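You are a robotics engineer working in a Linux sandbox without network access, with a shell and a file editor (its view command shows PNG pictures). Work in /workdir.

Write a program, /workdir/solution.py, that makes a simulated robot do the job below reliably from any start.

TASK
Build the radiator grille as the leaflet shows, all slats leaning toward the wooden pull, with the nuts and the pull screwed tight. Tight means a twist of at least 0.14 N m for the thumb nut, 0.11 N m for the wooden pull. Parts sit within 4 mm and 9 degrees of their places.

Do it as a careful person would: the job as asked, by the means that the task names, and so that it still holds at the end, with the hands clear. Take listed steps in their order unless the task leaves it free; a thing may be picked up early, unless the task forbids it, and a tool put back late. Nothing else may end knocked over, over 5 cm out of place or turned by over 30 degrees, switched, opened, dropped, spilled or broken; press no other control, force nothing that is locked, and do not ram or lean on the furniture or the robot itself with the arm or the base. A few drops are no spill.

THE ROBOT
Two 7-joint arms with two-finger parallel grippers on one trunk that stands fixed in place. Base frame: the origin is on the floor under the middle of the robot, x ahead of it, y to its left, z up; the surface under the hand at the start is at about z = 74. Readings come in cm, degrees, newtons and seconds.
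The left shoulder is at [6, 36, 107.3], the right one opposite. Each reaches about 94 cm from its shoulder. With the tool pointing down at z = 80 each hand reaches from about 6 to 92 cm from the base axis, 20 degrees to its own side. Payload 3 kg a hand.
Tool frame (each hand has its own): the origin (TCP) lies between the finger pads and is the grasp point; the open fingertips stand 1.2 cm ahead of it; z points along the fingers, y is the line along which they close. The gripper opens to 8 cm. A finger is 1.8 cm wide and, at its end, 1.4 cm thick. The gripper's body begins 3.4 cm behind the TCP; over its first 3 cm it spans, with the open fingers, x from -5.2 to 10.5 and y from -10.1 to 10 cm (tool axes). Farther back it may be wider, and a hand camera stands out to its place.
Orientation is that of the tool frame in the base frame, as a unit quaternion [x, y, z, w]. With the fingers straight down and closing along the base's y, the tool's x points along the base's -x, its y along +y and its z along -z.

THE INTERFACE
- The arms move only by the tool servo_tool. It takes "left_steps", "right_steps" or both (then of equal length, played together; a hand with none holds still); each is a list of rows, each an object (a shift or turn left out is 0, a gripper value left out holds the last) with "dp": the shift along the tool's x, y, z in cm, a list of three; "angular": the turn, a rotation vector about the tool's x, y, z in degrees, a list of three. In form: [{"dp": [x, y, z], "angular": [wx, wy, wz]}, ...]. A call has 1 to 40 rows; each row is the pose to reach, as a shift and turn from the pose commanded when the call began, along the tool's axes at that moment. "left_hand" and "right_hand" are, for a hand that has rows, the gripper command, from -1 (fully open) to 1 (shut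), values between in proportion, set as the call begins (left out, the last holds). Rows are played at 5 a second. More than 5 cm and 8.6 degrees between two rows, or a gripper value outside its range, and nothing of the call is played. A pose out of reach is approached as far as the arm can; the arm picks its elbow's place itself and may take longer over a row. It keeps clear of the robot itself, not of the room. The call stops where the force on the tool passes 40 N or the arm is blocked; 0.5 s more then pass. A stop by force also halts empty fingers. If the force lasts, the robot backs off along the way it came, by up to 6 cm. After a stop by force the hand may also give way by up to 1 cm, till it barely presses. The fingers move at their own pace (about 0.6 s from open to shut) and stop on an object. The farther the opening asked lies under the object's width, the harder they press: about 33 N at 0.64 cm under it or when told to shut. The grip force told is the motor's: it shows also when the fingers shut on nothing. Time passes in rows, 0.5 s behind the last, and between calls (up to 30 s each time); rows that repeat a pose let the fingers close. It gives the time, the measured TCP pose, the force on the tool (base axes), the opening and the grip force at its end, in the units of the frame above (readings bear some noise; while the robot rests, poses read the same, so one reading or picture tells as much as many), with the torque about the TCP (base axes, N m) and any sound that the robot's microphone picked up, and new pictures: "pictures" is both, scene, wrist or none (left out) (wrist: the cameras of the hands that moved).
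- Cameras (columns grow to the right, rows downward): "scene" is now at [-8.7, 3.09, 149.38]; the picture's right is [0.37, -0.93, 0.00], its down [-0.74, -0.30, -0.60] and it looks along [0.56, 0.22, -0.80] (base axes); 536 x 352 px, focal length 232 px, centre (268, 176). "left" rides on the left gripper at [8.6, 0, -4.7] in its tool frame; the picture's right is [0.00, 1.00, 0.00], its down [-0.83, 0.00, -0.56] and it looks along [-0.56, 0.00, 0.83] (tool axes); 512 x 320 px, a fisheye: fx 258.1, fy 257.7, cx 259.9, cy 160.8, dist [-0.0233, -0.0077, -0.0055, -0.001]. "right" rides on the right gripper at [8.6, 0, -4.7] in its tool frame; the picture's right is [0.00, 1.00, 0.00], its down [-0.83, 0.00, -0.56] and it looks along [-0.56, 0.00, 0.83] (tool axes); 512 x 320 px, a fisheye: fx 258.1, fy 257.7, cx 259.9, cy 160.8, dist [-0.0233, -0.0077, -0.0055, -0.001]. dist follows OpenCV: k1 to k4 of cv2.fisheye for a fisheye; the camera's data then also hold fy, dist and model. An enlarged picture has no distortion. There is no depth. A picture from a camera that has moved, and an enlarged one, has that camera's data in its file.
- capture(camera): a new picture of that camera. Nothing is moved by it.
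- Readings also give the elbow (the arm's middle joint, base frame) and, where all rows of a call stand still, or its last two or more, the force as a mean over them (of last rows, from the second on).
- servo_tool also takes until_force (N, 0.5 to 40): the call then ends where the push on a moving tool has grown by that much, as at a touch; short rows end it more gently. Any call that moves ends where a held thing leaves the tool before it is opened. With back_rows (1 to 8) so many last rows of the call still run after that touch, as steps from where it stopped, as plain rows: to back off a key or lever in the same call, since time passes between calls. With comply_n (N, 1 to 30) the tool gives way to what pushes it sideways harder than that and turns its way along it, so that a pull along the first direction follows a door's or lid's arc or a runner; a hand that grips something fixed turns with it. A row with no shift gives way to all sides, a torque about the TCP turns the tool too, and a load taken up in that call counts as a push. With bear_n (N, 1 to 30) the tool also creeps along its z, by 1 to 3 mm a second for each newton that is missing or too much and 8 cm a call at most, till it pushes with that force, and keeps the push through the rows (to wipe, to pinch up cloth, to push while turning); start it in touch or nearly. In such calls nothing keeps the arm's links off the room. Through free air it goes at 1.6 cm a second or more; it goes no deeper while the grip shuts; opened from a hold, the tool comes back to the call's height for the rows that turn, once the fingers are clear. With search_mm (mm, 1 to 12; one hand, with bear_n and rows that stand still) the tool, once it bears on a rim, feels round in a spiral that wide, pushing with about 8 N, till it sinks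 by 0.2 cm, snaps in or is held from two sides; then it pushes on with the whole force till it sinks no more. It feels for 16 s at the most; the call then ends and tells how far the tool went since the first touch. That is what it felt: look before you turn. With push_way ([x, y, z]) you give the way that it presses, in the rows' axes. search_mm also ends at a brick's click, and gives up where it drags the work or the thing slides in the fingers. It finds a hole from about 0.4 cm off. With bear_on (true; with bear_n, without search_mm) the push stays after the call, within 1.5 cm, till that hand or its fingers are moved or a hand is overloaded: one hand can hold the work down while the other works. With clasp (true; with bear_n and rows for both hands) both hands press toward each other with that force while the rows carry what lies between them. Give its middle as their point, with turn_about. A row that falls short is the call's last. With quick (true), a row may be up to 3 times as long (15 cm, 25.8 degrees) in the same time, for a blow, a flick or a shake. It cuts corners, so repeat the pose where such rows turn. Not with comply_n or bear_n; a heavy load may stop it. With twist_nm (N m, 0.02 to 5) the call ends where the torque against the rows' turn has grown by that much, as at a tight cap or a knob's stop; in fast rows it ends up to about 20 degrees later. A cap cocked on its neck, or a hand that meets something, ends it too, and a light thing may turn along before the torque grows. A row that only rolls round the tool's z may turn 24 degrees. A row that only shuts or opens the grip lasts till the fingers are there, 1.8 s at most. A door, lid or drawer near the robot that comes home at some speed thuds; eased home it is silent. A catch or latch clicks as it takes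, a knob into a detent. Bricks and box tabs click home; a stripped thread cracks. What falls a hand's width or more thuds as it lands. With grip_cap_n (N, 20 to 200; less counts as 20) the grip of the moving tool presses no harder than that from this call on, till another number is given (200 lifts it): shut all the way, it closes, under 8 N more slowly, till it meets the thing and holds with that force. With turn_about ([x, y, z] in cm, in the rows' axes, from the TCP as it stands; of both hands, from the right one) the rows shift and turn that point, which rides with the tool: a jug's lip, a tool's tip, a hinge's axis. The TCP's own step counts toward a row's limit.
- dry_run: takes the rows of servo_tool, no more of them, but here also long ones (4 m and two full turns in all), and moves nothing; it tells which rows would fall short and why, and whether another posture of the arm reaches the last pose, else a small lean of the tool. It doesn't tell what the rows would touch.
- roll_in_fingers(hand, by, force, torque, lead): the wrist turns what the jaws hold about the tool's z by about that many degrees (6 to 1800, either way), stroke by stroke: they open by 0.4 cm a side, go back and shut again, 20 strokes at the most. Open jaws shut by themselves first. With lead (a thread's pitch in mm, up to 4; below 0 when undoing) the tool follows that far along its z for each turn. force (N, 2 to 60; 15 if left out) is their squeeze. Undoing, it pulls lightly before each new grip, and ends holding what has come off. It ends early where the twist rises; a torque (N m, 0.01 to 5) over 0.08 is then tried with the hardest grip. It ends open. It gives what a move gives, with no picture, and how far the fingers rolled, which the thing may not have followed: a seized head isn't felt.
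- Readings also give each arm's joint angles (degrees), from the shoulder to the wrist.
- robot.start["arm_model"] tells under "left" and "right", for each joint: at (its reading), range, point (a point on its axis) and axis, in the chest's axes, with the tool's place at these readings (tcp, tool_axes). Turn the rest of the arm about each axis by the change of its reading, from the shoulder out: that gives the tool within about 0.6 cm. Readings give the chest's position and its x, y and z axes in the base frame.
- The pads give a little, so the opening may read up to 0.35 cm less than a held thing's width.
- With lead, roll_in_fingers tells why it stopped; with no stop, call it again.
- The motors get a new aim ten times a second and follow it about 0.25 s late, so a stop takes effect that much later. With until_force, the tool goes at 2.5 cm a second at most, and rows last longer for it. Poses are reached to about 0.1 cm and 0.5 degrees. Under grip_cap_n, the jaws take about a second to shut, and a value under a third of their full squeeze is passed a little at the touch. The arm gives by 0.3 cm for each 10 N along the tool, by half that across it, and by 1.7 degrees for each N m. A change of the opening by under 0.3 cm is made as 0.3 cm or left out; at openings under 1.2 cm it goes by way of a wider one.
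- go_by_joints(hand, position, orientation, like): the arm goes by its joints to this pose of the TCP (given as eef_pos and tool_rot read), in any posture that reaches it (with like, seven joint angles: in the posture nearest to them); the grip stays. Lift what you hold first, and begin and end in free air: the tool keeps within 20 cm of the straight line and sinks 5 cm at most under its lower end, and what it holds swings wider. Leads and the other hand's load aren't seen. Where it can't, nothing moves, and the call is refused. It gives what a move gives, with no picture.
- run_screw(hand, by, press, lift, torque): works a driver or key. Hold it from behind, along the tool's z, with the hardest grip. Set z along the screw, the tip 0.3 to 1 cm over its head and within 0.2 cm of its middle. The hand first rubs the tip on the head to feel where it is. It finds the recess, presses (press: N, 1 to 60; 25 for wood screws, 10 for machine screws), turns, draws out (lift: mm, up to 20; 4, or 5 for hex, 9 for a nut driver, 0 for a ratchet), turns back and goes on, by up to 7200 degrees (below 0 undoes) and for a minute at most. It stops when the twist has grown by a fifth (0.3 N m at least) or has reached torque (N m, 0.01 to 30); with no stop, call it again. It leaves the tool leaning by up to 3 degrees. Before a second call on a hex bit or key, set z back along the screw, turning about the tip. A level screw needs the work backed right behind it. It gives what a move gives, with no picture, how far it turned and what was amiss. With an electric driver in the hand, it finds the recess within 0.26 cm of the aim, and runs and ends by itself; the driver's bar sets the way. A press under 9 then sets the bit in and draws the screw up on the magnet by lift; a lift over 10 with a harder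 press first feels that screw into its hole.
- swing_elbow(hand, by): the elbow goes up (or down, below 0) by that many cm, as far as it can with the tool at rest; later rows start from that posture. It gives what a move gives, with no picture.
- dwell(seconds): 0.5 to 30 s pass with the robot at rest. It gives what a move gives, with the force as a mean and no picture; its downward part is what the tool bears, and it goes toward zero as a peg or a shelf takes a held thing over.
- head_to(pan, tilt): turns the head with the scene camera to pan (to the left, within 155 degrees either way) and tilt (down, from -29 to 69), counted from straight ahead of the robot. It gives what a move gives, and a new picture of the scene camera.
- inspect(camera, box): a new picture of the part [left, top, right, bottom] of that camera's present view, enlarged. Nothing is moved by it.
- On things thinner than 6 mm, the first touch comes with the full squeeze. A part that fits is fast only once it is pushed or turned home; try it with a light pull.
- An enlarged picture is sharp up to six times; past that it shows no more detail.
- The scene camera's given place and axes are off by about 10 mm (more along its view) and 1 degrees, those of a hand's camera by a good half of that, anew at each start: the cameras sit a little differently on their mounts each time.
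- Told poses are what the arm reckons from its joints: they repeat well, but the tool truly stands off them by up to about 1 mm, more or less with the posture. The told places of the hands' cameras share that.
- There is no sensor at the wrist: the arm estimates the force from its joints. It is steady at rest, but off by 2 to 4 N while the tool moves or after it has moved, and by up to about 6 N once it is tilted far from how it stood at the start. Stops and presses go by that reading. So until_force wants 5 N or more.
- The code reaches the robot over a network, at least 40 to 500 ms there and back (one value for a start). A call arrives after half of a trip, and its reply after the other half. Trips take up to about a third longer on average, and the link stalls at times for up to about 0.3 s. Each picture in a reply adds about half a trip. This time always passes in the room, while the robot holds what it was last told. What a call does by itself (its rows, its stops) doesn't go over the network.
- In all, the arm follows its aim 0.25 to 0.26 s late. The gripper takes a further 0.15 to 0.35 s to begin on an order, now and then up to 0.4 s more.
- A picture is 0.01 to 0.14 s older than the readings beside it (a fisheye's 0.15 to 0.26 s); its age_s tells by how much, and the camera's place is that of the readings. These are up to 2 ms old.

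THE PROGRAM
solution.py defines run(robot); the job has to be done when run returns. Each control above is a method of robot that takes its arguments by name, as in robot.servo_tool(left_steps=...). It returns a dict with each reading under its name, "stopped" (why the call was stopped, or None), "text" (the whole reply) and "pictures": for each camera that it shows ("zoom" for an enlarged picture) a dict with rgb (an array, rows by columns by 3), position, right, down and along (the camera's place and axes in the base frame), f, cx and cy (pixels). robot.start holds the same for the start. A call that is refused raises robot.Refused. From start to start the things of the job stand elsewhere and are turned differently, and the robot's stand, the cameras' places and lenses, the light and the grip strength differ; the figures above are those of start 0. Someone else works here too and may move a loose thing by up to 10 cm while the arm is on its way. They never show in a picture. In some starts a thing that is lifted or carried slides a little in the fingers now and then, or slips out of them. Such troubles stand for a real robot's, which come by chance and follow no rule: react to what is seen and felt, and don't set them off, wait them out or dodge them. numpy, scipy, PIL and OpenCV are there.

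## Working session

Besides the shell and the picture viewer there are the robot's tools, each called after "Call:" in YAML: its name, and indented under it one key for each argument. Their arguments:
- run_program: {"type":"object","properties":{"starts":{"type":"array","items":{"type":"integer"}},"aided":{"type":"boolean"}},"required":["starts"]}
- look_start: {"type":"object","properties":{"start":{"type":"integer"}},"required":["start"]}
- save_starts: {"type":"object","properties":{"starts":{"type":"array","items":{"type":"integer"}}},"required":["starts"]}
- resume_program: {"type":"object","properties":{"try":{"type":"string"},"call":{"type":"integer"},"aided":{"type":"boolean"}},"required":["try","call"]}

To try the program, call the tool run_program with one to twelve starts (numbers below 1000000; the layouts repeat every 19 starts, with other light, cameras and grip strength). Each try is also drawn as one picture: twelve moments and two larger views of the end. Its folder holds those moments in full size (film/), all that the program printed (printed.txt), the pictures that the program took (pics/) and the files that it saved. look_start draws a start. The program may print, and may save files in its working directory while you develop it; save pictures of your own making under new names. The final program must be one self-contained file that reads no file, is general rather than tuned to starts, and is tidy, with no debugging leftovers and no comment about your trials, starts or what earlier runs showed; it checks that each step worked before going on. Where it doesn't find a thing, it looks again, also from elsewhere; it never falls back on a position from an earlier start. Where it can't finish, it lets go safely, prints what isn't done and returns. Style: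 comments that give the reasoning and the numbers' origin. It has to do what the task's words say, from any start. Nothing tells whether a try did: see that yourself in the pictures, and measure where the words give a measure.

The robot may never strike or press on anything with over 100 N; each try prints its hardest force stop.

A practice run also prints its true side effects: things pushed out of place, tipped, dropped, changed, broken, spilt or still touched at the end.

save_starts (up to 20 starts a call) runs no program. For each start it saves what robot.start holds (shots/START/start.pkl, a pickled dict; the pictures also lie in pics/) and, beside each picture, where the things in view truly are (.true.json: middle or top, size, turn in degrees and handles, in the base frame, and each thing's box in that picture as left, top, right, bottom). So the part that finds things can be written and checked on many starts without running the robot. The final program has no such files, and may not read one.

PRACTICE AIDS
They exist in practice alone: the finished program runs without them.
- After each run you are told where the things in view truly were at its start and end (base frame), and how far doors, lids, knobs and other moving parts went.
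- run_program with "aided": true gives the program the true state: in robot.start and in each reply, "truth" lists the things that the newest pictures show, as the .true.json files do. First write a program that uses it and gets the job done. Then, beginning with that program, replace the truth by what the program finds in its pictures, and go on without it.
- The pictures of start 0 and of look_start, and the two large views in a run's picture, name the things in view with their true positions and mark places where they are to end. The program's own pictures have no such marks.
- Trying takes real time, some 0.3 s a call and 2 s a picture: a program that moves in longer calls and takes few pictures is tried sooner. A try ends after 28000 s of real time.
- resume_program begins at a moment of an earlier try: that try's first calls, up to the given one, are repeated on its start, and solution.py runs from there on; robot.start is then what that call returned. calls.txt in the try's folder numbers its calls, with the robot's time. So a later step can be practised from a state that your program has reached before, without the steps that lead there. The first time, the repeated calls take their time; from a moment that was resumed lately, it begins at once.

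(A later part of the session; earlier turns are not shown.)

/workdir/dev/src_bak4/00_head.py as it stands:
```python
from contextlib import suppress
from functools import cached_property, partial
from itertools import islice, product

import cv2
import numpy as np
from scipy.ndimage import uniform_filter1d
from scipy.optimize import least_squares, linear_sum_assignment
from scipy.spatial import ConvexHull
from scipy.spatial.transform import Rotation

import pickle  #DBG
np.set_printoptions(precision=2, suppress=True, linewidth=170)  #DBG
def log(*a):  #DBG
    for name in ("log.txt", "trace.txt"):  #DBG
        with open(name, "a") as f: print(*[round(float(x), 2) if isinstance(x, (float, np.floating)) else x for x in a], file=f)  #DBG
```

```bash
cd /workdir; awk 'length>120{print FNR": "$0}' solution.py; wc -l dev/src/*.py | tail -1; grep -c DBG dev/src/*.py; head -20 solution.py
```

```text
920:             middle, along = points[on].mean(0), np.linalg.svd(points[on] - points[on].mean(0), full_matrices=False)[2][0]
1044:             worth += clue.support(pose.at(edges.points[some]) + shifts[:, None], edges.tangents[some] @ pose.R.T).mean(1)
1809:     return [Pose(middle).turned(X, flip).turned(Z, yaw).moved(*-middle) for flip in flips for yaw in range(0, 360, step)]
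1857:                  "pull": [Grip(LYING_PULL.inverse() @ from_above(0.85 - PULL_HEIGHT / 2, TIP + 0.2), 2.2, *GRIPS["pull"])]}
1878:     for place, yaw in product(thing.pose.at(thing.shape.along(shares)), range(0, 360, 15 if abs(axis[2]) > 0.95 else 90)):
1902:             yield Grip(spot @ hand.shifted(crest - tips[tips[:, 2] < tips[:, 2].min() + 0.1].mean(0)), 0, toll=24 + more)
1940:         return arm.plan([above(tool), tool])[1] + 10 * max(0, 0.5 - room) + CRAMPED * (room < 0) + grip.toll + 8 * failures
2107:         hand = min(map(askew, range(min(TILTS), max(TILTS) + 1)), key=lambda hand: unrest(thing.name, hand.R @ arm.hold.R))
2397:         *_, place, arm = least((effort - 3 * (arm.pose.p[2] < 110), place, arm) for effort, place, arm in ways)  # one may be there
  2521 total
dev/src/00_head.py:5
dev/src/10_geometry.py:0
dev/src/15_parts.py:0
dev/src/20_vision.py:0
dev/src/25_find.py:0
dev/src/27_hunt.py:2
dev/src/30_arm.py:0
dev/src/35_body.py:11
dev/src/40_bench.py:11
dev/src/50_skills.py:7
dev/src/60_fitter.py:13
dev/src/90_debug.py:20
from contextlib import suppress
from functools import cached_property, partial
from itertools import combinations, islice, product

import cv2
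import numpy as np
from scipy.ndimage import maximum_filter, uniform_filter1d
from scipy.optimize import least_squares, linear_sum_assignment
from scipy.spatial import ConvexHull, KDTree
from scipy.spatial.transform import Rotation

# ----------------------------------------------------------------------------------------------
# Poses
# ----------------------------------------------------------------------------------------------

X, Y, Z = np.eye(3)
DOWN = np.diag([-1.0, 1.0, -1.0])  # the tool pointing down and closing along the base's y


def turn(axis, degrees):
```

```bash
cd /workdir/dev; ls; wc -l src/*; cat build.py; cat src/00_head.py
```

```text
_res.py
_snip.py
base.py
build.py
cal1.py
cal2.py
cal3.py
cal4.py
cal5.py
collect.py
dropper.py
drops.py
dry.py
feas.py
g1.py
good_028.py
h1.py
kin.py
lib.py
loadbench.py
loadfit.py
m1.py
m2.py
mont.py
ortho.py
r
res.py
rs
shapefit.py
src
src_bak1
src_bak2
src_bak3
src_bak4
src_bak5
src_bak6
src_bak7
sub.py
sv.py
svtest.py
t1.py
t2.py
t3.py
t4.py
t5.py
t6.py
t7.py
t8.py
tile.py
truth.py
x1.py
    16 src/00_head.py
   235 src/10_geometry.py
   162 src/15_parts.py
   240 src/20_vision.py
   194 src/25_find.py
   221 src/27_hunt.py
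    85 src/30_arm.py
   333 src/35_body.py
   328 src/40_bench.py
   349 src/50_skills.py
   338 src/60_fitter.py
    20 src/90_debug.py
  2521 total
import sys,glob,re
# build.py [extra.py] : src + optional test main;  --final strips the debug lines
final='--final' in sys.argv; extra=[a for a in sys.argv[1:] if not a.startswith('--')]
src=''.join(open(f).read() for f in sorted(glob.glob('/workdir/dev/src/*.py')))
for f in extra: src+='\n\n'+open(f).read()
if final: src=''.join(l for l in src.splitlines(True) if not l.rstrip().endswith('#DBG'))
open('/workdir/solution.py','w').write(src.rstrip()+'\n')
compile(src,'solution.py','exec')
from contextlib import suppress
from functools import cached_property, partial
from itertools import combinations, islice, product

import cv2
import numpy as np
from scipy.ndimage import maximum_filter, uniform_filter1d
from scipy.optimize import least_squares, linear_sum_assignment
from scipy.spatial import ConvexHull, KDTree
from scipy.spatial.transform import Rotation

import pickle  #DBG
np.set_printoptions(precision=2, suppress=True, linewidth=170)  #DBG
def log(*a):  #DBG
    for name in ("log.txt", "trace.txt"):  #DBG
        with open(name, "a") as f: print(*[round(float(x), 2) if isinstance(x, (float, np.floating)) else x for x in a], file=f)  #DBG
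```

```bash
cd /workdir/dev; python3 build.py --final; sed -n 1,700p ../solution.py
```

```text
from contextlib import suppress
from functools import cached_property, partial
from itertools import combinations, islice, product

import cv2
import numpy as np
from scipy.ndimage import maximum_filter, uniform_filter1d
from scipy.optimize import least_squares, linear_sum_assignment
from scipy.spatial import ConvexHull, KDTree
from scipy.spatial.transform import Rotation

# ----------------------------------------------------------------------------------------------
# Poses
# ----------------------------------------------------------------------------------------------

X, Y, Z = np.eye(3)
DOWN = np.diag([-1.0, 1.0, -1.0])  # the tool pointing down and closing along the base's y


def turn(axis, degrees):
    """The rotation matrix for a turn about a unit axis."""
    return Rotation.from_rotvec(np.radians(degrees) * np.asarray(axis, float)).as_matrix()


def unit(v):
    return v / np.maximum(np.linalg.norm(v, axis=-1, keepdims=True), 1e-12)


def wrap(degrees, period=360.0):
    return (degrees + period / 2) % period - period / 2


def heading(v):
    return np.degrees(np.arctan2(v[1], v[0]))


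def least(choices):
    """Of tuples that begin with a cost, the cheapest."""
    return min(choices, key=lambda choice: choice[0])


class Pose:
    """A rigid placement: rotation matrix R and position p. a @ b is b given in a's axes."""

    def __init__(self, p=(0, 0, 0), R=np.eye(3)):
        self.p, self.R = np.array(p, float), np.array(R, float)

    def __matmul__(self, other):
        return Pose(self.at(other.p), self.R @ other.R)

    def inverse(self):
        return Pose(-self.R.T @ self.p, self.R.T)

    def at(self, points):
        """Points given in this pose's axes, in the parent's axes."""
        return np.asarray(points, float) @ self.R.T + self.p

    def local(self, points):
        return (np.asarray(points, float) - self.p) @ self.R

    def shifted(self, by):
        """Shifted along the parent's axes."""
        return Pose(self.p + by, self.R)

    def stepped(self, step):
        """Shifted by step[:3] and turned by the rotation vector step[3:] (radians), in its own axes."""
        return self @ Pose(step[:3], Rotation.from_rotvec(step[3:]).as_matrix())

    def moved(self, x=0.0, y=0.0, z=0.0):
        """Shifted along its own axes."""
        return self @ Pose((x, y, z))

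    def turned(self, axis, degrees):
        """Turned about one of its own axes."""
        return self @ Pose(R=turn(axis, degrees))

    def step_to(self, other):
        return np.r_[self.local(other.p), Rotation.from_matrix(self.R.T @ other.R).as_rotvec()]

    def apart(self, other):
        """Distance (cm) and angle (degrees) between two poses."""
        step = self.step_to(other)
        return np.linalg.norm(step[:3]), np.degrees(np.linalg.norm(step[3:]))

    @property
    def yaw(self):
        return heading(self.R[:, 0])


def flat(x, y, z, yaw=0.0):
    return Pose((x, y, z), turn(Z, yaw))


# ----------------------------------------------------------------------------------------------
# Shapes: what a camera can see of a part (its edges) and what the part hides (convex solids)
# ----------------------------------------------------------------------------------------------

class Shape:
    def __init__(self):
        self.points = np.zeros((0, 3))     # samples along the edges
        self.tangents = np.zeros((0, 3))
        self.faces = np.zeros((0, 2, 3))   # on a round surface: the normals on both sides, else zeros
        self.solids = []                   # each as rows (normal, offset) of its bounding planes
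        self.corners = []                  # the corners of each solid

    @cached_property
    def bounds(self):
        corners = np.vstack(self.corners)
        return corners.min(0), corners.max(0)

    @cached_property
    def middle(self):
        return np.mean(self.bounds, 0)

    def along(self, shares):
        """Points on the middle line of its longest way, at these shares of its length from the middle."""
        low, high = self.bounds
        return self.middle + np.outer(shares, np.diag(high - low)[(high - low).argmax()])

    @cached_property
    def spine(self):
        return self.along(np.linspace(-0.45, 0.45, 19))

    @cached_property
    def skin(self):
        """Its edge samples, and points on its faces so close together that no fingertip fits between them."""
        points = []
        for a, b, c in np.vstack([corners[ConvexHull(corners).simplices] for corners in self.corners]):
            count = int(np.linalg.norm([b - a, c - a, c - b], axis=1).max()) + 1
            shares = np.array([pair for pair in product(range(count + 1), repeat=2) if sum(pair) <= count]) / count
            points.append(a + shares @ [b - a, c - a])
        points = np.vstack(points)
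        return np.vstack([self.points, points[np.unique((points / 0.8).round(), axis=0, return_index=True)[1]]])

    def _add(self, points, tangents, faces=0.0):
        self.points = np.vstack([self.points, points])
        self.tangents = np.vstack([self.tangents, np.broadcast_to(tangents, points.shape)])
        self.faces = np.vstack([self.faces, np.broadcast_to(faces, (len(points), 2, 3))])

    def line(self, a, b, spacing=0.5, faces=0.0):
        a, b = np.array(a, float), np.array(b, float)
        count = max(1, round(np.linalg.norm(b - a) / spacing))
        self._add(a + np.outer((np.arange(count) + 0.5) / count, b - a), unit(b - a), faces)

    def outline(self, corners, spacing=0.5):
        for a, b in zip(corners, [*corners[1:], corners[0]]):
            self.line(a, b, spacing)

    def circle(self, centre, radius, count=20):
        angles = np.arange(count) * 2 * np.pi / count
        out = np.c_[np.cos(angles), np.sin(angles), np.zeros(count)]
        self._add(np.asarray(centre) + radius * out, np.cross(Z, out))

    def solid(self, corners):
        self.corners.append(np.array(corners, float))
        self.solids.append(np.unique(ConvexHull(corners).equations.round(6), axis=0))

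    def block(self, xs, ys, zs):
        self.solid([(x, y, z) for x in xs for y in ys for z in zs])

    def box(self, xs, ys, zs):
        """A block with all its edges."""
        self.block(xs, ys, zs)
        for a, b in combinations(self.corners[-1], 2):
            if np.count_nonzero(a - b) == 1:
                self.line(a, b)

    def lathe(self, foot, profile, spacing=0.25, sides=32):
        """A round solid on an upright axis; profile lists (radius, height). Its contour depends on the view."""
        angles = np.arange(sides) * 2 * np.pi / sides
        out = np.c_[np.cos(angles), np.sin(angles), np.zeros(sides)]
        rings = [np.asarray(foot) + radius * out + height * Z for radius, height in profile]
        for low, high in zip(rings, rings[1:]):
            normals = unit(np.cross(np.roll(low, -1, 0) - low, high - low))
            for k in range(sides):
                self.line(low[k], high[k], spacing, normals[[k - 1, k]])
            self.solid(np.vstack([low[::2], high[::2]]))


class Thing:
    """A shape at a pose in the base frame."""

    def __init__(self, name, shape, pose):
        self.name, self.shape, self.pose = name, shape, pose

    @property
    def middle(self):
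        return self.pose.at(self.shape.middle)

    @property
    def spine(self):
        return self.pose.at(self.shape.spine)

    @property
    def skin(self):
        return self.pose.at(self.shape.skin)

    def distance(self, points):
        """About how far points are from it; inside it, minus the depth."""
        points = self.pose.local(points)
        return np.min([beyond_faces(points @ planes[:, :3].T + planes[:, 3]) for planes in self.shape.solids], 0)

    def hides(self, points, eye):
        """Which of the points lie behind (or inside) this thing, seen from the eye."""
        points, eye = self.pose.local(points), self.pose.local(eye)
        hidden, rays = np.zeros(len(points), bool), unit(points - eye)
        for planes, corners in zip(self.shape.solids, self.shape.corners):
            towards = unit(corners - eye)  # rays outside the cone round the solid's corners can be passed over
            middle = unit(towards.sum(0))
            cone = (towards @ middle).min()
            near = (rays @ middle >= (cone if cone > 0 else -1)) & ~hidden
            if not near.any():
                continue
            # The solid is shrunk by 0.2 mm so that it doesn't hide its own front edges.
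            out_at_point = points[near] @ planes[:, :3].T + planes[:, 3] + 0.02
            rise = eye @ planes[:, :3].T + planes[:, 3] + 0.02 - out_at_point
            cut = -out_at_point / np.where(np.abs(rise) < 1e-9, 1e-9, rise)
            enter = np.where(rise <= -1e-9, cut, 0).max(1).clip(0)
            leave = np.where(rise > -1e-9, cut, 1).min(1).clip(None, 1)
            hidden[near] = enter < leave
        return hidden


class Balls:
    """Spheres that stand for a part of the robot."""

    def __init__(self, centres, radii):
        self.centres, self.radii = np.array(centres, float), np.array(radii, float)

    def hides(self, points, eye):
        rays, towards = points - eye, self.centres - eye
        along = (rays @ towards.T / (rays ** 2).sum(1)[:, None]).clip(0, 1)
        return (np.linalg.norm(along[..., None] * rays[:, None] - towards, axis=2) < self.radii).any(1)

    def gaps(self, centres, radii):
        """The distance from each of the given spheres to the nearest of these."""
        return (np.linalg.norm(centres[..., None, :] - self.centres, axis=-1) - self.radii).min(-1) - radii


def beyond_faces(heights):
    """The distance to a solid, from the heights over its faces; inside it, minus the depth."""
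    return np.linalg.norm(heights.clip(0), axis=-1) + heights.max(-1).clip(None, 0)


def box_distance(points, low, high):
    return beyond_faces(np.maximum(low - points, points - high))
# ----------------------------------------------------------------------------------------------
# The kit, in cm, as measured in enlarged pictures. Each part's origin is the middle of its
# underside, with x along its length. The frame's +x points to the pull, a rail's the way it leans.
# ----------------------------------------------------------------------------------------------

TABLE = 74.0                      # the work surface, from the robot's description
STUD_X, STUD_Y, STUD_TOP = 16.2, 7.4, 6.2
PULL_STUD_X, PULL_STUD_TOP = 16.7, 2.37
FRAME_BED = 1.4                   # the face that the rails lie on
BAR_HALF_LENGTH, BAR_HALF_WIDTH, BAR_HOLE = 17.5, 1.1, 0.4
RAIL_HEIGHT, STRIP_HEIGHT = 3.0, 0.8
STRIP_REST = 1.2                  # the strips wait on a stand this high
SLOTS, SLOT_PITCH, LEAN = 11, 2.6, 30.0
SLAT_HALF_LENGTH, SLAT_HALF_THICKNESS, SLAT_HEIGHT = 8.5, 0.3, 2.4
SLAT_REST, RACK_PITCH = 0.6, 3.0  # the slats wait on edge in a rack, this far above the table and apart
NUT_RADIUS, NUT_HEIGHT = 1.1, 1.2
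PULL_PROFILE = [(1.1, 0), (1.1, 1.3), (0.81, 2.05), (0.81, 2.87), (1.4, 3.3), (1.4, 4.4), (1.13, 4.66)]
PULL_HEIGHT = 4.66
PULL_SLOPE = 5.2                  # degrees; lying down, the pull rests on the rims of its foot and its head
THREAD_MM = 1.0
LEAFLET_LEAN = 25.0


def slot_middle(k, height):
    """Where the middle line of slot k (0 is farthest from the pull) is at a height above the rail's underside."""
    return (k - SLOTS // 2) * SLOT_PITCH + (height - 1.8) * np.tan(np.radians(LEAN))


def frame_shape():
    shape = Shape()
    # The boards' edges are rounded, so their contours show a little inside the true corners.
    length, low, bed = 18.48, 0.08, FRAME_BED - 0.02
    for z in (low, bed):
        shape.outline([(14.73, 5.52, z), (-14.73, 5.52, z), (-14.73, -5.52, z), (14.73, -5.52, z)], 0.6)
    shape.outline([(length, 10, low), (-length, 10, low), (-length, -10, low), (length, -10, low)], 0.6)
    lip = [(8.67, bed), (8.67, 2.68), (8.99, 2.99), (10, 2.99), (10, low)]
    for side in (-1, 1):
        shape.block((-length, length), (side * 5.52, side * 10), (low, bed))
        shape.block((side * 14.73, side * length), (-10, 10), (low, bed))
        shape.solid([(x, side * y, z) for x in (-length, length) for y, z in lip])
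        shape.line((side * length, -8.67, bed), (side * length, 8.67, bed), 0.4)
        for y, z in (lip[0], lip[1], lip[3]):
            shape.line((-length, side * y, z), (length, side * y, z), 0.6)
        for end in (-1, 1):
            for (y0, z0), (y1, z1) in zip(lip, lip[1:]):
                shape.line((end * length, side * y0, z0), (end * length, side * y1, z1), 0.4)
            shape.lathe((end * STUD_X, side * STUD_Y, 0), [(0.29, 3.0), (0.29, STUD_TOP - 0.1)], 0.4, 16)
    shape.lathe((PULL_STUD_X, 0, 0), [(0.29, FRAME_BED + 0.1), (0.29, PULL_STUD_TOP + 0.08)], 0.3, 16)
    return shape


def bar_holes(shape, height):
    for end in (-1, 1):
        shape.circle((end * STUD_X, 0, height), BAR_HOLE)


def rail_shape():
    shape = Shape()
    length, width, top, floor, half = BAR_HALF_LENGTH, BAR_HALF_WIDTH, RAIL_HEIGHT, 0.6, 0.41
    profile, teeth = [(-length, 0), (-length, top)], []
    wall = [(-length, floor), (-length, top)]
    for k in range(SLOTS):
        over = [(slot_middle(k, 2.8) - half, top), (slot_middle(k, 2.8) - half, 2.8),
                (slot_middle(k, floor) - half, floor)]
        teeth.append(wall + over)
        wall = [(slot_middle(k, floor) + half, floor), (slot_middle(k, 2.77) + half, 2.77),
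                (slot_middle(k, 2.77) + half + 0.29, top)]
        profile += over + wall
    profile += [(length, top), (length, 0)]
    for tooth in [*teeth, wall + [(length, top), (length, floor)]]:
        shape.solid([(x, y, z) for x, z in tooth for y in (-width, width)])
    shape.block((-length, length), (-width, width), (0, floor))
    for y in (-width, width):
        shape.outline([(x, y, z) for x, z in profile], 0.6)
    for x, z in profile:
        if z in (0, top):
            shape.line((x, -width, z), (x, width, z), 0.45)
    bar_holes(shape, top)
    return shape


def strip_shape():
    shape = Shape()
    length, width = BAR_HALF_LENGTH, BAR_HALF_WIDTH - 0.01
    shape.block((-length, length), (-width, width), (0, STRIP_HEIGHT))
    for z in (0, STRIP_HEIGHT):
        for side in (-1, 1):
            shape.line((-length, side * width, z), (length, side * width, z), 0.6)
            shape.line((side * length, -width, z), (side * length, width, z), 0.25)
    bar_holes(shape, STRIP_HEIGHT)
    return shape


def slat_shape():
    shape = Shape()
    length, half, top, bevel = SLAT_HALF_LENGTH, SLAT_HALF_THICKNESS, SLAT_HEIGHT, 0.1
    section = [(half, bevel), (half, top - bevel), (half - bevel, top), (bevel - half, top),
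               (-half, top - bevel), (-half, bevel), (bevel - half, 0), (half - bevel, 0)]
    shape.solid([(x, y, z) for x in (-length, length) for y, z in section])
    for side in (-1, 1):
        for z in (bevel / 2, top - bevel / 2):  # a bevel is half lit, so the edge shows about its middle
< truncated lines 348-409 >
...----------------------------------
# Pictures, and fitting shapes to their edges
# ----------------------------------------------------------------------------------------------

class Mount:
    """How a camera truly sits against its told place. It is learnt from the pictures of each run."""

    def __init__(self, shift_cm, turn_degrees):
        self.pose = self.anchor = Pose()
        self.spread = np.r_[shift_cm * np.array([1, 1, 2.5]), [np.radians(turn_degrees)] * 3]  # more along its view
        self.bench_tint = None  # the bench top's colour in this camera, which carries its colour cast

    def step(self, step):
        self.pose = self.pose.stepped(step)


class View:
    """A picture with its camera's data; blockers are the robot's own parts that stand in it."""

    def __init__(self, picture, mount, blockers=()):
        self.rgb = picture["rgb"].astype(np.float32)
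        axes = np.column_stack([picture["right"], picture["down"], picture["along"]])
        self.told = Pose(picture["position"], Rotation.from_matrix(axes).as_matrix())
        self.focal = np.array([picture["f"], picture.get("fy", picture["f"])])
        self.centre = np.array([picture["cx"], picture["cy"]])
        self.fisheye = picture.get("dist")
        self.mount, self.blockers = mount, list(blockers)

    @property
    def pose(self):
        return self.told @ self.mount.pose

    def project(self, points):
        """Pixel places (column, row); points behind the camera come out far off the picture."""
        local = self.pose.local(points)
        across, depth = local[..., :2], local[..., 2:]
        if self.fisheye is None:
            plane = across / np.maximum(depth, 1e-3)
        else:
            radius = np.linalg.norm(across, axis=-1, keepdims=True) + 1e-9
            angle = np.minimum(np.arctan2(radius, depth), 1.3)
            bend = 1 + sum(k * angle ** (2 * n + 2) for n, k in enumerate(self.fisheye))
            plane = across / radius * angle * bend
        return plane * self.focal + self.centre - PIXEL_CENTRE

    def holds(self, pixels, margin=3):
        size = np.array(self.rgb.shape[1::-1])
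        inside = ((pixels >= margin) & (pixels <= size - 1 - margin)).all(-1)
        if self.fisheye is not None:  # the lens's image circle ends about 57 degrees off its axis
            inside &= np.linalg.norm((pixels - self.centre) / self.focal, axis=-1) < 0.94
        return inside

    def clear_of(self, points, things=()):
        """Which points are hidden neither by the robot nor by the given things."""
        clear, eye = np.ones(len(points), bool), self.pose.p
        for thing in [*things, *self.blockers]:
            if clear.any():
                clear[clear] = ~thing.hides(points[clear], eye)
        return clear

    def sees(self, points, things=()):
        seen = self.holds(self.project(points))
        seen[seen] = self.clear_of(points[seen], things)
        return seen

    def colours(self, pixels):
        """Colours at an array (rows, columns, 2) of pixel places."""
        return cv2.remap(self.rgb, pixels.astype(np.float32), None, cv2.INTER_LINEAR,
                         borderMode=cv2.BORDER_REPLICATE)

    def pixels_per_cm(self, point):
        return self.focal[0] / np.linalg.norm(point - self.pose.p)


class Edges:
    """The samples of a thing's edges that one view can see; with whole, all those that face its camera."""

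    def __init__(self, view, thing, others, whole=False):
        shape, pose = thing.shape, thing.pose
        to_eye = pose.local(view.pose.p) - shape.points
        facing = np.einsum("nfk,nk->nf", shape.faces, to_eye)
        keep = facing[:, 0] * facing[:, 1] <= 0
        keep &= np.abs((unit(to_eye) * shape.tangents).sum(1)) < 0.97  # edges seen end on have no direction
        points = pose.at(shape.points[keep])
        keep[keep] = ~thing.hides(points, view.pose.p) if whole else view.sees(points, [thing, *others])
        self.view, self.thing = view, thing
        self.points, self.tangents = shape.points[keep], shape.tangents[keep]

    def in_picture(self):
        """Pixel places, the edges' normals there, and how far a sample crosses its edge per cm of shift."""
        points = self.thing.pose.at(self.points)
        pixels = self.view.project(points)
        slopes = np.stack([(self.view.project(points + 1e-3 * axis) - pixels) / 1e-3 for axis in (X, Y, Z)], -1)
        along = unit(np.einsum("nij,nj->ni", slopes, self.tangents @ self.thing.pose.R.T))
        normals = np.c_[-along[:, 1], along[:, 0]]
        return pixels, normals, np.einsum("ni,nij->nj", normals, slopes)

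    def contrast(self, pixels, normals, offsets):
        """Edge strength along each normal, relative to the local brightness, so that shade doesn't matter."""
        along = np.c_[normals[:, 1], -normals[:, 0]]
        steps = np.r_[offsets[0] - 1, offsets[0] - 0.5, offsets, offsets[-1] + 0.5, offsets[-1] + 1]
        places = pixels[:, None] + steps[None, :, None] * normals[:, None]
        colours = sum(self.view.colours(places + k * along[:, None]) for k in (-2, -1, 0, 1, 2)) / 5
        change = colours[:, 4:] + colours[:, 3:-1] - colours[:, 1:-3] - colours[:, :-4]
        level = uniform_filter1d(colours.mean(2), 13, axis=1)[:, 2:-2]
        return np.linalg.norm(change, axis=2) / (level + 15)

    def measure(self, reach_cm):
        """For each sample: pixels from the model's edge to the picture's, its weight, and in_picture's slopes."""
        pixels, normals, slopes = self.in_picture()
        reach = np.maximum(reach_cm * np.linalg.norm(slopes, axis=1), 2.0)
        half = min(np.ceil(reach.max()), 60)
        offsets = np.arange(-half, half + 0.25, 0.5)
        strength = self.contrast(pixels, normals, offsets)
        peak = np.zeros_like(strength)
        middle = strength[:, 1:-1]
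        peak[:, 1:-1] = middle * ((middle >= strength[:, :-2]) & (middle > strength[:, 2:]))
        nearness = np.clip(1 - (offsets / reach[:, None]) ** 2, 0, None)
        best = (peak / (peak + 0.5) * nearness).argmax(1).clip(1, len(offsets) - 2)
        rows = np.arange(len(best))
        before, top, after = (strength[rows, best + k] for k in (-1, 0, 1))
        gap = offsets[best] + 0.25 * (before - after) / np.minimum(before - 2 * top + after, -1e-6)
        found = peak[rows, best] * (nearness[rows, best] > 0)
        return np.where(found > 0, gap, 0), np.clip((found - EDGE_FAINT) / EDGE_CLEAR, 0, 1), slopes


PIXEL_CENTRE = 0.5   # the cameras' cx and cy count from a pixel's corner, arrays from its middle
EDGE_FAINT = 0.08    # edge strength that grain alone reaches
EDGE_CLEAR = 0.25    # this much more, and an edge counts in full

# How far a fit may move a thing along and about three axes (cm, radians); 0 keeps that freedom fixed.
FIXED = np.zeros(6)
ON_TABLE = np.array([3, 3, 0, 0, 0, 0.3])
LEVEL = np.array([3, 3, 1, 0, 0, 0.3])
FREE = np.array([3, 3, 3, 0.3, 0.3, 0.3])
# How far from the model's edges (cm) a fit looks for the picture's, round by round.
FINE = (0.35, 0.25, 0.15, 0.1, 0.1)
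ROUGH = (0.8, 0.6, 0.4, 0.3, 0.2, 0.15, 0.1)
WIDE = (2.0, 1.5, 1.2, *ROUGH)


class Group:
    """Things that a fit moves as one, along and about the axes of a pivot (or the base's, at the first thing).

    Riders are moved along, but their edges don't count.
    """

    def __init__(self, things, spread, pivot=None, riders=()):
        self.things, self.spread = things, spread
        self.pose = self.anchor = pivot or Pose(things[0].pose.p)
        self.places = {thing: self.pose.inverse() @ thing.pose for thing in [*things, *riders]}

    def step(self, step):
        self.pose = self.pose.stepped(step)
        for thing, place in self.places.items():
            thing.pose = self.pose @ place

    def put(self, pose):
        self.pose = self.anchor = pose
        self.step(np.zeros(6))


def fit(views, groups, others=(), mounts=(), reaches=FINE, unseen=0.0):
    """Moves groups of things, and camera mounts, till the shapes' edges lie on those in the pictures.

    Each round looks for edges within one of the reaches and solves a robust least-squares problem.
    Returns, for each group, the share of its visible edge samples that have an edge where they should
    (or unseen, where next to nothing of it is in view).
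    """
    movers = [*groups, *mounts]
    things = list(dict.fromkeys([*(thing for group in groups for thing in group.things), *others]))
    prior = 1 / np.maximum(np.concatenate([mover.spread for mover in movers]), 1e-7) ** 2
    for round_, reach in enumerate(reaches):
        if round_ % 3 == 0:  # what hides what changes little from round to round
            all_edges = [(k, Edges(view, thing, [other for other in things if other is not thing]))
                         for view in views for k, group in enumerate(groups) for thing in group.things]
        rows, gaps, weights, scales, owners = [], [], [], [], []
        for k, edges in all_edges:
            if len(edges.points) < 3:
                continue
            gap, weight, slopes = edges.measure(reach)
            row, view, points = np.zeros((len(gap), len(prior))), edges.view, edges.thing.pose.at(edges.points)
            for mover, axes, sign in ((groups[k], groups[k].pose, 1), (view.mount, view.pose, -1)):
                if mover in movers:
                    own, column = slopes @ axes.R, 6 * movers.index(mover)
                    row[:, column:column + 6] = sign * np.c_[own, np.cross(axes.local(points), own)]
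            # Gaps are judged in cm at the thing, but never finer than the pixels allow.
            per_cm = np.maximum(np.linalg.norm(slopes, axis=1), 1e-6)
            sigma = np.hypot(0.02 * per_cm, 0.4)
            rows.append(row / sigma[:, None])
            gaps.append(gap / sigma)
            weights.append(weight)
            scales.append(np.maximum(reach * per_cm / 4, 0.6) / sigma)
            owners.append(np.full(len(gap), k))
        if not rows:
            return [unseen] * len(groups)
        rows, gaps, weights, scales, owners = map(np.concatenate, (rows, gaps, weights, scales, owners))
        moved = np.concatenate([mover.anchor.step_to(mover.pose) for mover in movers])
        step = np.zeros(len(prior))
        for widen in (3, 2, 1, 1, 1):
            # Neighbouring samples share their errors, so about ten of them count as one against the prior.
            w = 0.1 * weights / (1 + ((gaps - rows @ step) / (scales * widen)) ** 2) ** 2
            step = np.linalg.solve(rows.T @ (rows * w[:, None]) + np.diag(prior), rows.T @ (w * gaps) - prior * moved)
        for k, mover in enumerate(movers):
            mover.step(step[6 * k:6 * k + 6])
    hit = (weights > 0.2) * (np.abs(gaps - rows @ step) < 2.2)
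    return [hit[owners == k].mean() if (owners == k).sum() >= 12 else unseen for k in range(len(groups))]


def best_fit(views, thing, guesses, spread, others, pivot=None):
    """Fits a thing from several guesses, the likeliest first, and leaves it at the best. Returns its share.

    From one guess alone, a fit may settle with one of the shape's edges on another of the thing's.
    """
    results = []
    for guess in guesses:
        thing.pose = guess
        share, = fit(views, [Group([thing], spread, pivot)], others, reaches=ROUGH)
        results.append((-share - (0 if results else 0.02), share, thing.pose))
        if share > 0.97:
            break
    _, share, thing.pose = least(results)
    return share


def align(views, sightings, group):
    """First guess of a camera's mount: it has to bring each view's own sighting of a thing to one true place."""
    mount, thing = views[0].mount, group.things[0]
    corners = np.vstack(thing.shape.corners)[::16]
    wanted = [view.project(pose.at(corners)) for view, pose in zip(views, sightings)]
    spread = np.r_[mount.spread, group.spread]

    def misses(scaled):
        mount.pose, group.pose = mount.anchor, group.anchor
        mount.step((scaled * spread)[:6])
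        group.step((scaled * spread)[6:])
        shown = [view.project(thing.pose.at(corners)) - pixels for view, pixels in zip(views, wanted)]
        return np.r_[np.ravel(shown) / 3, scaled]

    misses(least_squares(misses, np.zeros(12), loss="soft_l1").x)


# ----------------------------------------------------------------------------------------------
# Finding things
# ----------------------------------------------------------------------------------------------

def tint(colours):
    """Log brightness, redness and yellowness. The last two hardly change with light and shade."""
    red, green, blue = np.moveaxis(np.log(colours + 4), -1, 0)
    return np.stack([(red + green + blue) / 3, red - green, green - blue], -1)


def around(point, reach):
    return point[:2] - reach, point[:2] + reach


class Map:
    """Pictures from one place, laid out on a level plane: what lies in that plane shows in its true size."""

    def __init__(self, views, height, area, cell=0.25):
        (x0, y0), (x1, y1) = area
        self.cell, self.corner, self.eye = cell, np.array([x0, y0, height]), views[0].pose.p
        xs, ys = np.meshgrid(np.arange(x0, x1, self.cell), np.arange(y0, y1, self.cell))
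        self.points = np.dstack([xs, ys, np.full(xs.shape, height)])
        colours, self.seen = np.zeros(self.points.shape, np.float32), np.zeros(xs.shape, bool)
        for view in sorted(views, key=lambda view: view.focal[0]):  # the sharpest view goes on top
            pixels = view.project(self.points)
            inside = view.holds(pixels)
            colours[inside] = view.colours(pixels)[inside]
            self.seen |= inside
        coarse = self.points[::4, ::4]
        blocked = ~views[0].clear_of(coarse.reshape(-1, 3)).reshape(coarse.shape[:2])
        self.seen &= ~np.kron(blocked, np.ones((4, 4), bool))[:xs.shape[0], :xs.shape[1]]
        self.colours = cv2.GaussianBlur(colours, (0, 0), 0.6)
        self.tint = tint(self.colours)
        mount = views[0].mount
        if mount.bench_tint is None:  # in a camera's first, wide look, the bench is the commonest colour
            tints = self.tint[self.seen][::7]
            cells, counts = np.unique((tints[:, 1:] * 10).round(), axis=0, return_counts=True)
            near = np.abs(tints[:, 1:] * 10 - cells[counts.argmax()]).max(1) < 1
            mount.bench_tint = np.median(tints[near], axis=0)
        self.tint = (self.tint - mount.bench_tint).astype(np.float32) * self.seen[..., None]
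        self.bare = self.seen & (np.abs(self.tint[..., 1]) < 0.14) & (np.abs(self.tint[..., 2]) < 0.35)

    def cells(self, points):
        """Column and row at which points in space show."""
        points = np.asarray(points, float)
        stretch = (self.eye[2] - self.corner[2]) / np.maximum(self.eye[2] - points[..., 2:], 1.0)
        return (self.eye + (points - self.eye) * stretch - self.corner)[..., :2] / self.cell

    def cover(self, things, margin=0.0):
        """The cells in which these things show."""
```

```bash
cd /workdir/dev; sed -n 95,162p src/15_parts.py; sed -n 52,194p src/25_find.py
```

```text
    shape = Shape()
    length, half, top, bevel = SLAT_HALF_LENGTH, SLAT_HALF_THICKNESS, SLAT_HEIGHT, 0.1
    section = [(half, bevel), (half, top - bevel), (half - bevel, top), (bevel - half, top),
               (-half, top - bevel), (-half, bevel), (bevel - half, 0), (half - bevel, 0)]
    shape.solid([(x, y, z) for x in (-length, length) for y, z in section])
    for side in (-1, 1):
        for z in (bevel / 2, top - bevel / 2):  # a bevel is half lit, so the edge shows about its middle
            shape.line((-length, side * half, z), (length, side * half, z), 0.5)
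        for z in (0, top):
            shape.line((side * length, bevel - half, z), (side * length, half - bevel, z), 0.07)
        for y in (-half, half):
            shape.line((side * length, y, bevel), (side * length, y, top - bevel), 0.3)
    return shape


def nut_shape():
    shape = Shape()
    shape.lathe((0, 0, 0), [(NUT_RADIUS, 0.1), (NUT_RADIUS, NUT_HEIGHT - 0.1)], 0.15)
    shape.lathe((0, 0, 0), [(1.0, 0), (1.0, NUT_HEIGHT)], 2.0)  # both rims are bevelled by a millimetre
    for face, rim in (0, 0.1), (NUT_HEIGHT, NUT_HEIGHT - 0.1):
        shape.circle((0, 0, face), 0.3, 24)
        shape.circle((0, 0, rim), NUT_RADIUS, 40)
    return shape


def pull_shape():
    shape = Shape()
    shape.lathe((0, 0, 0), PULL_PROFILE, 0.15)
    for radius, z in (PULL_PROFILE[0], *PULL_PROFILE[4:]):
        shape.circle((0, 0, z), radius, 32)
    shape.circle((0, 0, 0), 0.3, 10)
    return shape


def leaflet_shape():
    """An A3 sheet that leans back over a flat base; its origin is the middle of its foot, x points behind it."""
    shape = Shape()
    shape.block((0, 0.5), (-21, 21), (0, 29.7))
    shape.outline([(0, -21, 0), (0, 21, 0), (0, 21, 29.7), (0, -21, 29.7)], 1.0)
    return shape


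def stand_shape():
    shape = Shape()
    shape.box((-9.3, 9.3), (-0.7, 0.7), (0, 0.4))
    for end in (-1, 1):
        shape.box((end * 9.3, end * 10.7), (-4.2, 4.2), (0, STRIP_REST))
    return shape


def rack_shape():
    shape = Shape()
    shape.block((-5, 5), (-16.5, 16.5), (0, SLAT_REST))
    grooves = (np.arange(SLOTS) - SLOTS // 2) * RACK_PITCH
    for ys in zip([-16.5, *(grooves + 0.36)], [*(grooves - 0.36), 16.5]):
        shape.box((-5, 5), ys, (0, 1.4))
    return shape


SHAPES = {"frame": frame_shape(), "rail": rail_shape(), "strip": strip_shape(), "slat": slat_shape(),
          "nut": nut_shape(), "pull": pull_shape(), "leaflet": leaflet_shape(),
          "stand": stand_shape(), "rack": rack_shape()}


def part(name, pose):
    return Thing(name, SHAPES[name], pose)


        """The cells in which these things show."""
        mask = np.zeros(self.seen.shape, np.uint8)
        for thing in things:
            for corners in thing.shape.corners:
                hull = cv2.convexHull((self.cells(thing.pose.at(corners)) * 16).clip(-1e6, 1e6).astype(np.int32))
                cv2.fillConvexPoly(mask, hull, 1, shift=4)
        brush = np.ones((2 * round(abs(margin) / self.cell) + 1,) * 2)
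        return (cv2.dilate if margin > 0 else cv2.erode)(mask, brush) > 0

    def like(self, name):
        """How well each cell's colour suits a kind of part, from 0 to 1."""
        low, high = np.array(TINTS[name], np.float32).T
        return (1 - np.maximum(low - self.tint, self.tint - high).max(2) / 0.1).clip(0, 1) * self.seen

    def rectangles(self, length, width, like, around, count):
        """The best places (score, x, y, yaw) for a rectangle with edges, like inside it and around round it."""
        cell, (rows, columns) = self.cell, self.seen.shape
        half = np.array([length, width]) / 2 / cell
        box = tuple(max(1, 2 * round(h - 0.5) + 1) for h in half)
        ring = tuple(size + 8 for size in box)
        layers = np.dstack([self.tint * (1, 2, 1), like, around, self.seen]).astype(np.float32)
        used = np.argwhere(like > 0.5)[:, ::-1]
        found = []
        for yaw in np.arange(0, 180, 180 if length == width else min(15, 70 / length)) if len(used) else ():
            R = turn(Z, -yaw)[:2, :2]
            low, high = (used @ R.T).min(0) - 8, (used @ R.T).max(0) + 8
            size = tuple((high - low).astype(int))
            shades, rest = (cv2.warpAffine(layers[..., k:k + 3], np.c_[R, -low], size) for k in (0, 3))
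            inside = cv2.blur(rest[..., 0], box)
            score = inside * (cv2.blur(rest[..., 1], ring) * np.prod(ring) - cv2.blur(rest[..., 1], box) * np.prod(box))
            score /= np.prod(ring) - np.prod(box)
            whole = cv2.erode(rest[..., 2], np.ones((3, 3)))
            for axis, weight in ((0, 0.5), (1, 1.0)):  # the ends, then the long sides
                slope = cv2.Sobel(shades, -1, 1 - axis, axis)
                edge = np.minimum(np.sqrt(cv2.transform(slope * slope, np.ones((1, 3)))) / 1.6, 1) * whole
                edge = cv2.blur(edge, (box[0], 1) if axis else (1, box[1]))
                shift = max(1, round(half[axis]))
                one, other = np.roll(edge, shift, 1 - axis), np.roll(edge, -shift, 1 - axis)
                score += inside * weight * (np.minimum(one, other) * 0.7 + np.maximum(one, other) * 0.3)
            peaks = np.argwhere((score >= cv2.dilate(score, np.ones((5, box[0] // 2 | 1)))) & (inside > 0.45))
            for row, column in peaks[np.argsort(-score[tuple(peaks.T)])[:count]]:
                found.append((score[row, column], *(self.corner[:2] + (low + (column, row)) @ R * cell), yaw))
        best = []
        for place in sorted(found, reverse=True):
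            offsets = [flat(x, y, 0, yaw).local((*place[1:3], 0)) for _, x, y, yaw in best]
            if all(abs(u) > length / 2 or abs(v) > max(width / 2, 1) for u, v, _ in offsets) and len(best) < count:
                best.append(place)
        return best


# Ranges of (brightness, redness, yellowness) against the bench top, as sampled from pictures of the kit.
TINTS = {"frame": [(-3, 3), (0.6, 2.0), (0.3, 2.0)], "strip": [(-3, 3), (0.54, 2.0), (0.25, 2.0)],
         "rail": [(-3, 3), (0.3, 0.6), (0.0, 0.55)], "slat": [(-3, 3), (0.13, 0.42), (-0.2, 0.45)],
         "nut": [(-3, 3), (0.3, 0.75), (0.45, 2.0)], "pull": [(-3, 0.1), (0.36, 1.5), (-0.2, 0.45)],
         "leaflet": [(0, 3), (0.22, 0.5), (-0.4, 0.03)]}

# How the parts are laid out: the length and width of what shows from above, that face's height over the
# bench, and the part's pose against the middle of its footprint.
LYING_PULL = Pose((-PULL_HEIGHT / 2, 0, PULL_PROFILE[0][0]), turn(Y, 90 - PULL_SLOPE))
RESTS = {
    "frame": (29.4, 11.0, FRAME_BED, Pose()),  # its window
    "rail": (35, 2.2, RAIL_HEIGHT, Pose()),
    "strip": (35, 2.2, STRIP_REST + STRIP_HEIGHT, Pose((0, 0, STRIP_REST))),
    "slat": (17, 0.5, SLAT_REST + SLAT_HEIGHT, Pose((0, 0, SLAT_REST))),
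    "nut": (2.0, 2.0, 0.8, Pose()),
    "pull": (4.7, 2.4, 1.25, LYING_PULL),
}
# What the outline from above leaves open, as shifts and turns to try: a rail's slots repeat, and rail
# and pull each have a front and a back.
DOUBTS = {"rail": [(shift, twist) for shift in (0, -SLOT_PITCH, SLOT_PITCH) for twist in (0, 180)],
          "pull": [(0, twist) for twist in (0, -20, 20, 180, 160, 200)]}
SURE = 0.45  # true sightings score above this, false ones below


def sightings(name, views, area, known, count):
    """Looks for parts of one kind in what the known things leave unexplained.

    Returns up to count things, the surest first; sureness is the share of a thing's edges that
    show times the share of its outline that has its colour.
    """
    length, width, height, resting = RESTS[name]
    plan, found = Map(views, TABLE + height, area), []
    hidden = plan.cover(known, 0.25) | ~plan.seen
    like, free = np.where(hidden, 0.3, plan.like(name)), plan.bare | hidden
    inside, outside, spread, reaches = like, free, ON_TABLE, ROUGH
    if name == "frame":  # it is sought before the camera's true place is known, so it may seem to be off the table
        inside, outside, spread, reaches = plan.bare * cv2.dilate(like, np.ones((61, 61))), like, FREE, WIDE
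    for _, x, y, yaw in plan.rectangles(length, width, inside, outside, count + 2 + count // 3):
        trials = []
        for shift, twist in DOUBTS.get(name, [(0, 0)]):
            thing = part(name, flat(x, y, TABLE, yaw + twist).moved(shift) @ resting)
            share, = fit(views, [Group([thing], spread)], known, reaches=reaches)
            outline = plan.cover([thing], -0.25)
            shown = outline & ~hidden
            ring = plan.cover([thing], 1.0) & ~plan.cover([thing], 0.5)
            if shown.sum() >= 8:
                thing.sureness = share * like[shown].mean() * (free[ring].mean() if length < 10 else 1)
                thing.sureness *= min(1, 2.5 * shown.sum() / outline.sum())  # a mere sliver proves little
                trials.append(thing)
        found += sorted(trials, key=lambda thing: -thing.sureness)[:1]
    kept = []
    for thing in sorted(found, key=lambda thing: -thing.sureness):
        if thing.sureness > SURE and not any(overlap(thing, other) for other in kept):
            kept.append(thing)
    return kept[:count]


def overlap(a, b):
    """Whether two sightings claim the same room: the middle line of one runs through the other."""
    low, high = b.shape.bounds
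    return box_distance(b.pose.local(a.spine), low, high).min() < 0.3


def find_leaflets(views):
    """Large sheets of paper that stand on the bench. The foot of each is its long side toward the robot."""
    plan = Map(views, TABLE, ((45, -90), (115, 80)))
    paper = cv2.morphologyEx((plan.like("leaflet") > 0.5).astype(np.uint8), cv2.MORPH_CLOSE, np.ones((3, 3)))
    count, labels, stats, _ = cv2.connectedComponentsWithStats(cv2.morphologyEx(paper, cv2.MORPH_OPEN, np.ones((4, 4))))
    leaflets = []
    for label in np.flatnonzero(stats[:, cv2.CC_STAT_AREA] * plan.cell ** 2 > 80)[1:]:
        hull = cv2.convexHull(plan.points[labels == label][:, :2].astype(np.float32), clockwise=True)
        corners = cv2.approxPolyDP(hull, 0.8, True)[:, 0]
        sides = np.roll(corners, -1, 0) - corners
        k = (sides[:, 1] - np.abs(sides[:, 0])).argmax()
        # If only a part of the foot shows, it is the part nearer the middle of the view.
        along = unit(sides[k])
        ends = sorted([corners[k] + 21 * along, corners[k] + sides[k] - 21 * along], key=lambda end: -abs(end[1] - 15))
        foot = flat(*ends[0], TABLE, heading(along) - 90)
        leaflets.append(part("leaflet", foot.turned(Y, LEAFLET_LEAN)))
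        fit(views, [Group(leaflets[-1:], np.array([1, 1, 0, 0, 0.03, 0.05]), foot)], reaches=ROUGH)
    return leaflets


def bench_edges(views, area):
    """Where the bench top ends toward the robot (x) and on the left (y)."""
    plan = Map(views, TABLE, area)
    top = cv2.morphologyEx(plan.bare.astype(np.uint8), cv2.MORPH_OPEN, np.ones((5, 5)))
    _, labels, stats, _ = cv2.connectedComponentsWithStats(top)
    wide = np.flatnonzero(stats[:, cv2.CC_STAT_AREA] * plan.cell ** 2 > 200)[1:]
    top = np.isin(labels, wide)
    fronts = [row[on, 0].min() for row, on in zip(plan.points, top) if on.sum() > 40]
    lefts = [column[on, 1].max() for column, on in zip(plan.points.swapaxes(0, 1), top.T) if on.sum() > 40]
    return np.median(fronts), np.percentile(lefts, 80)
```

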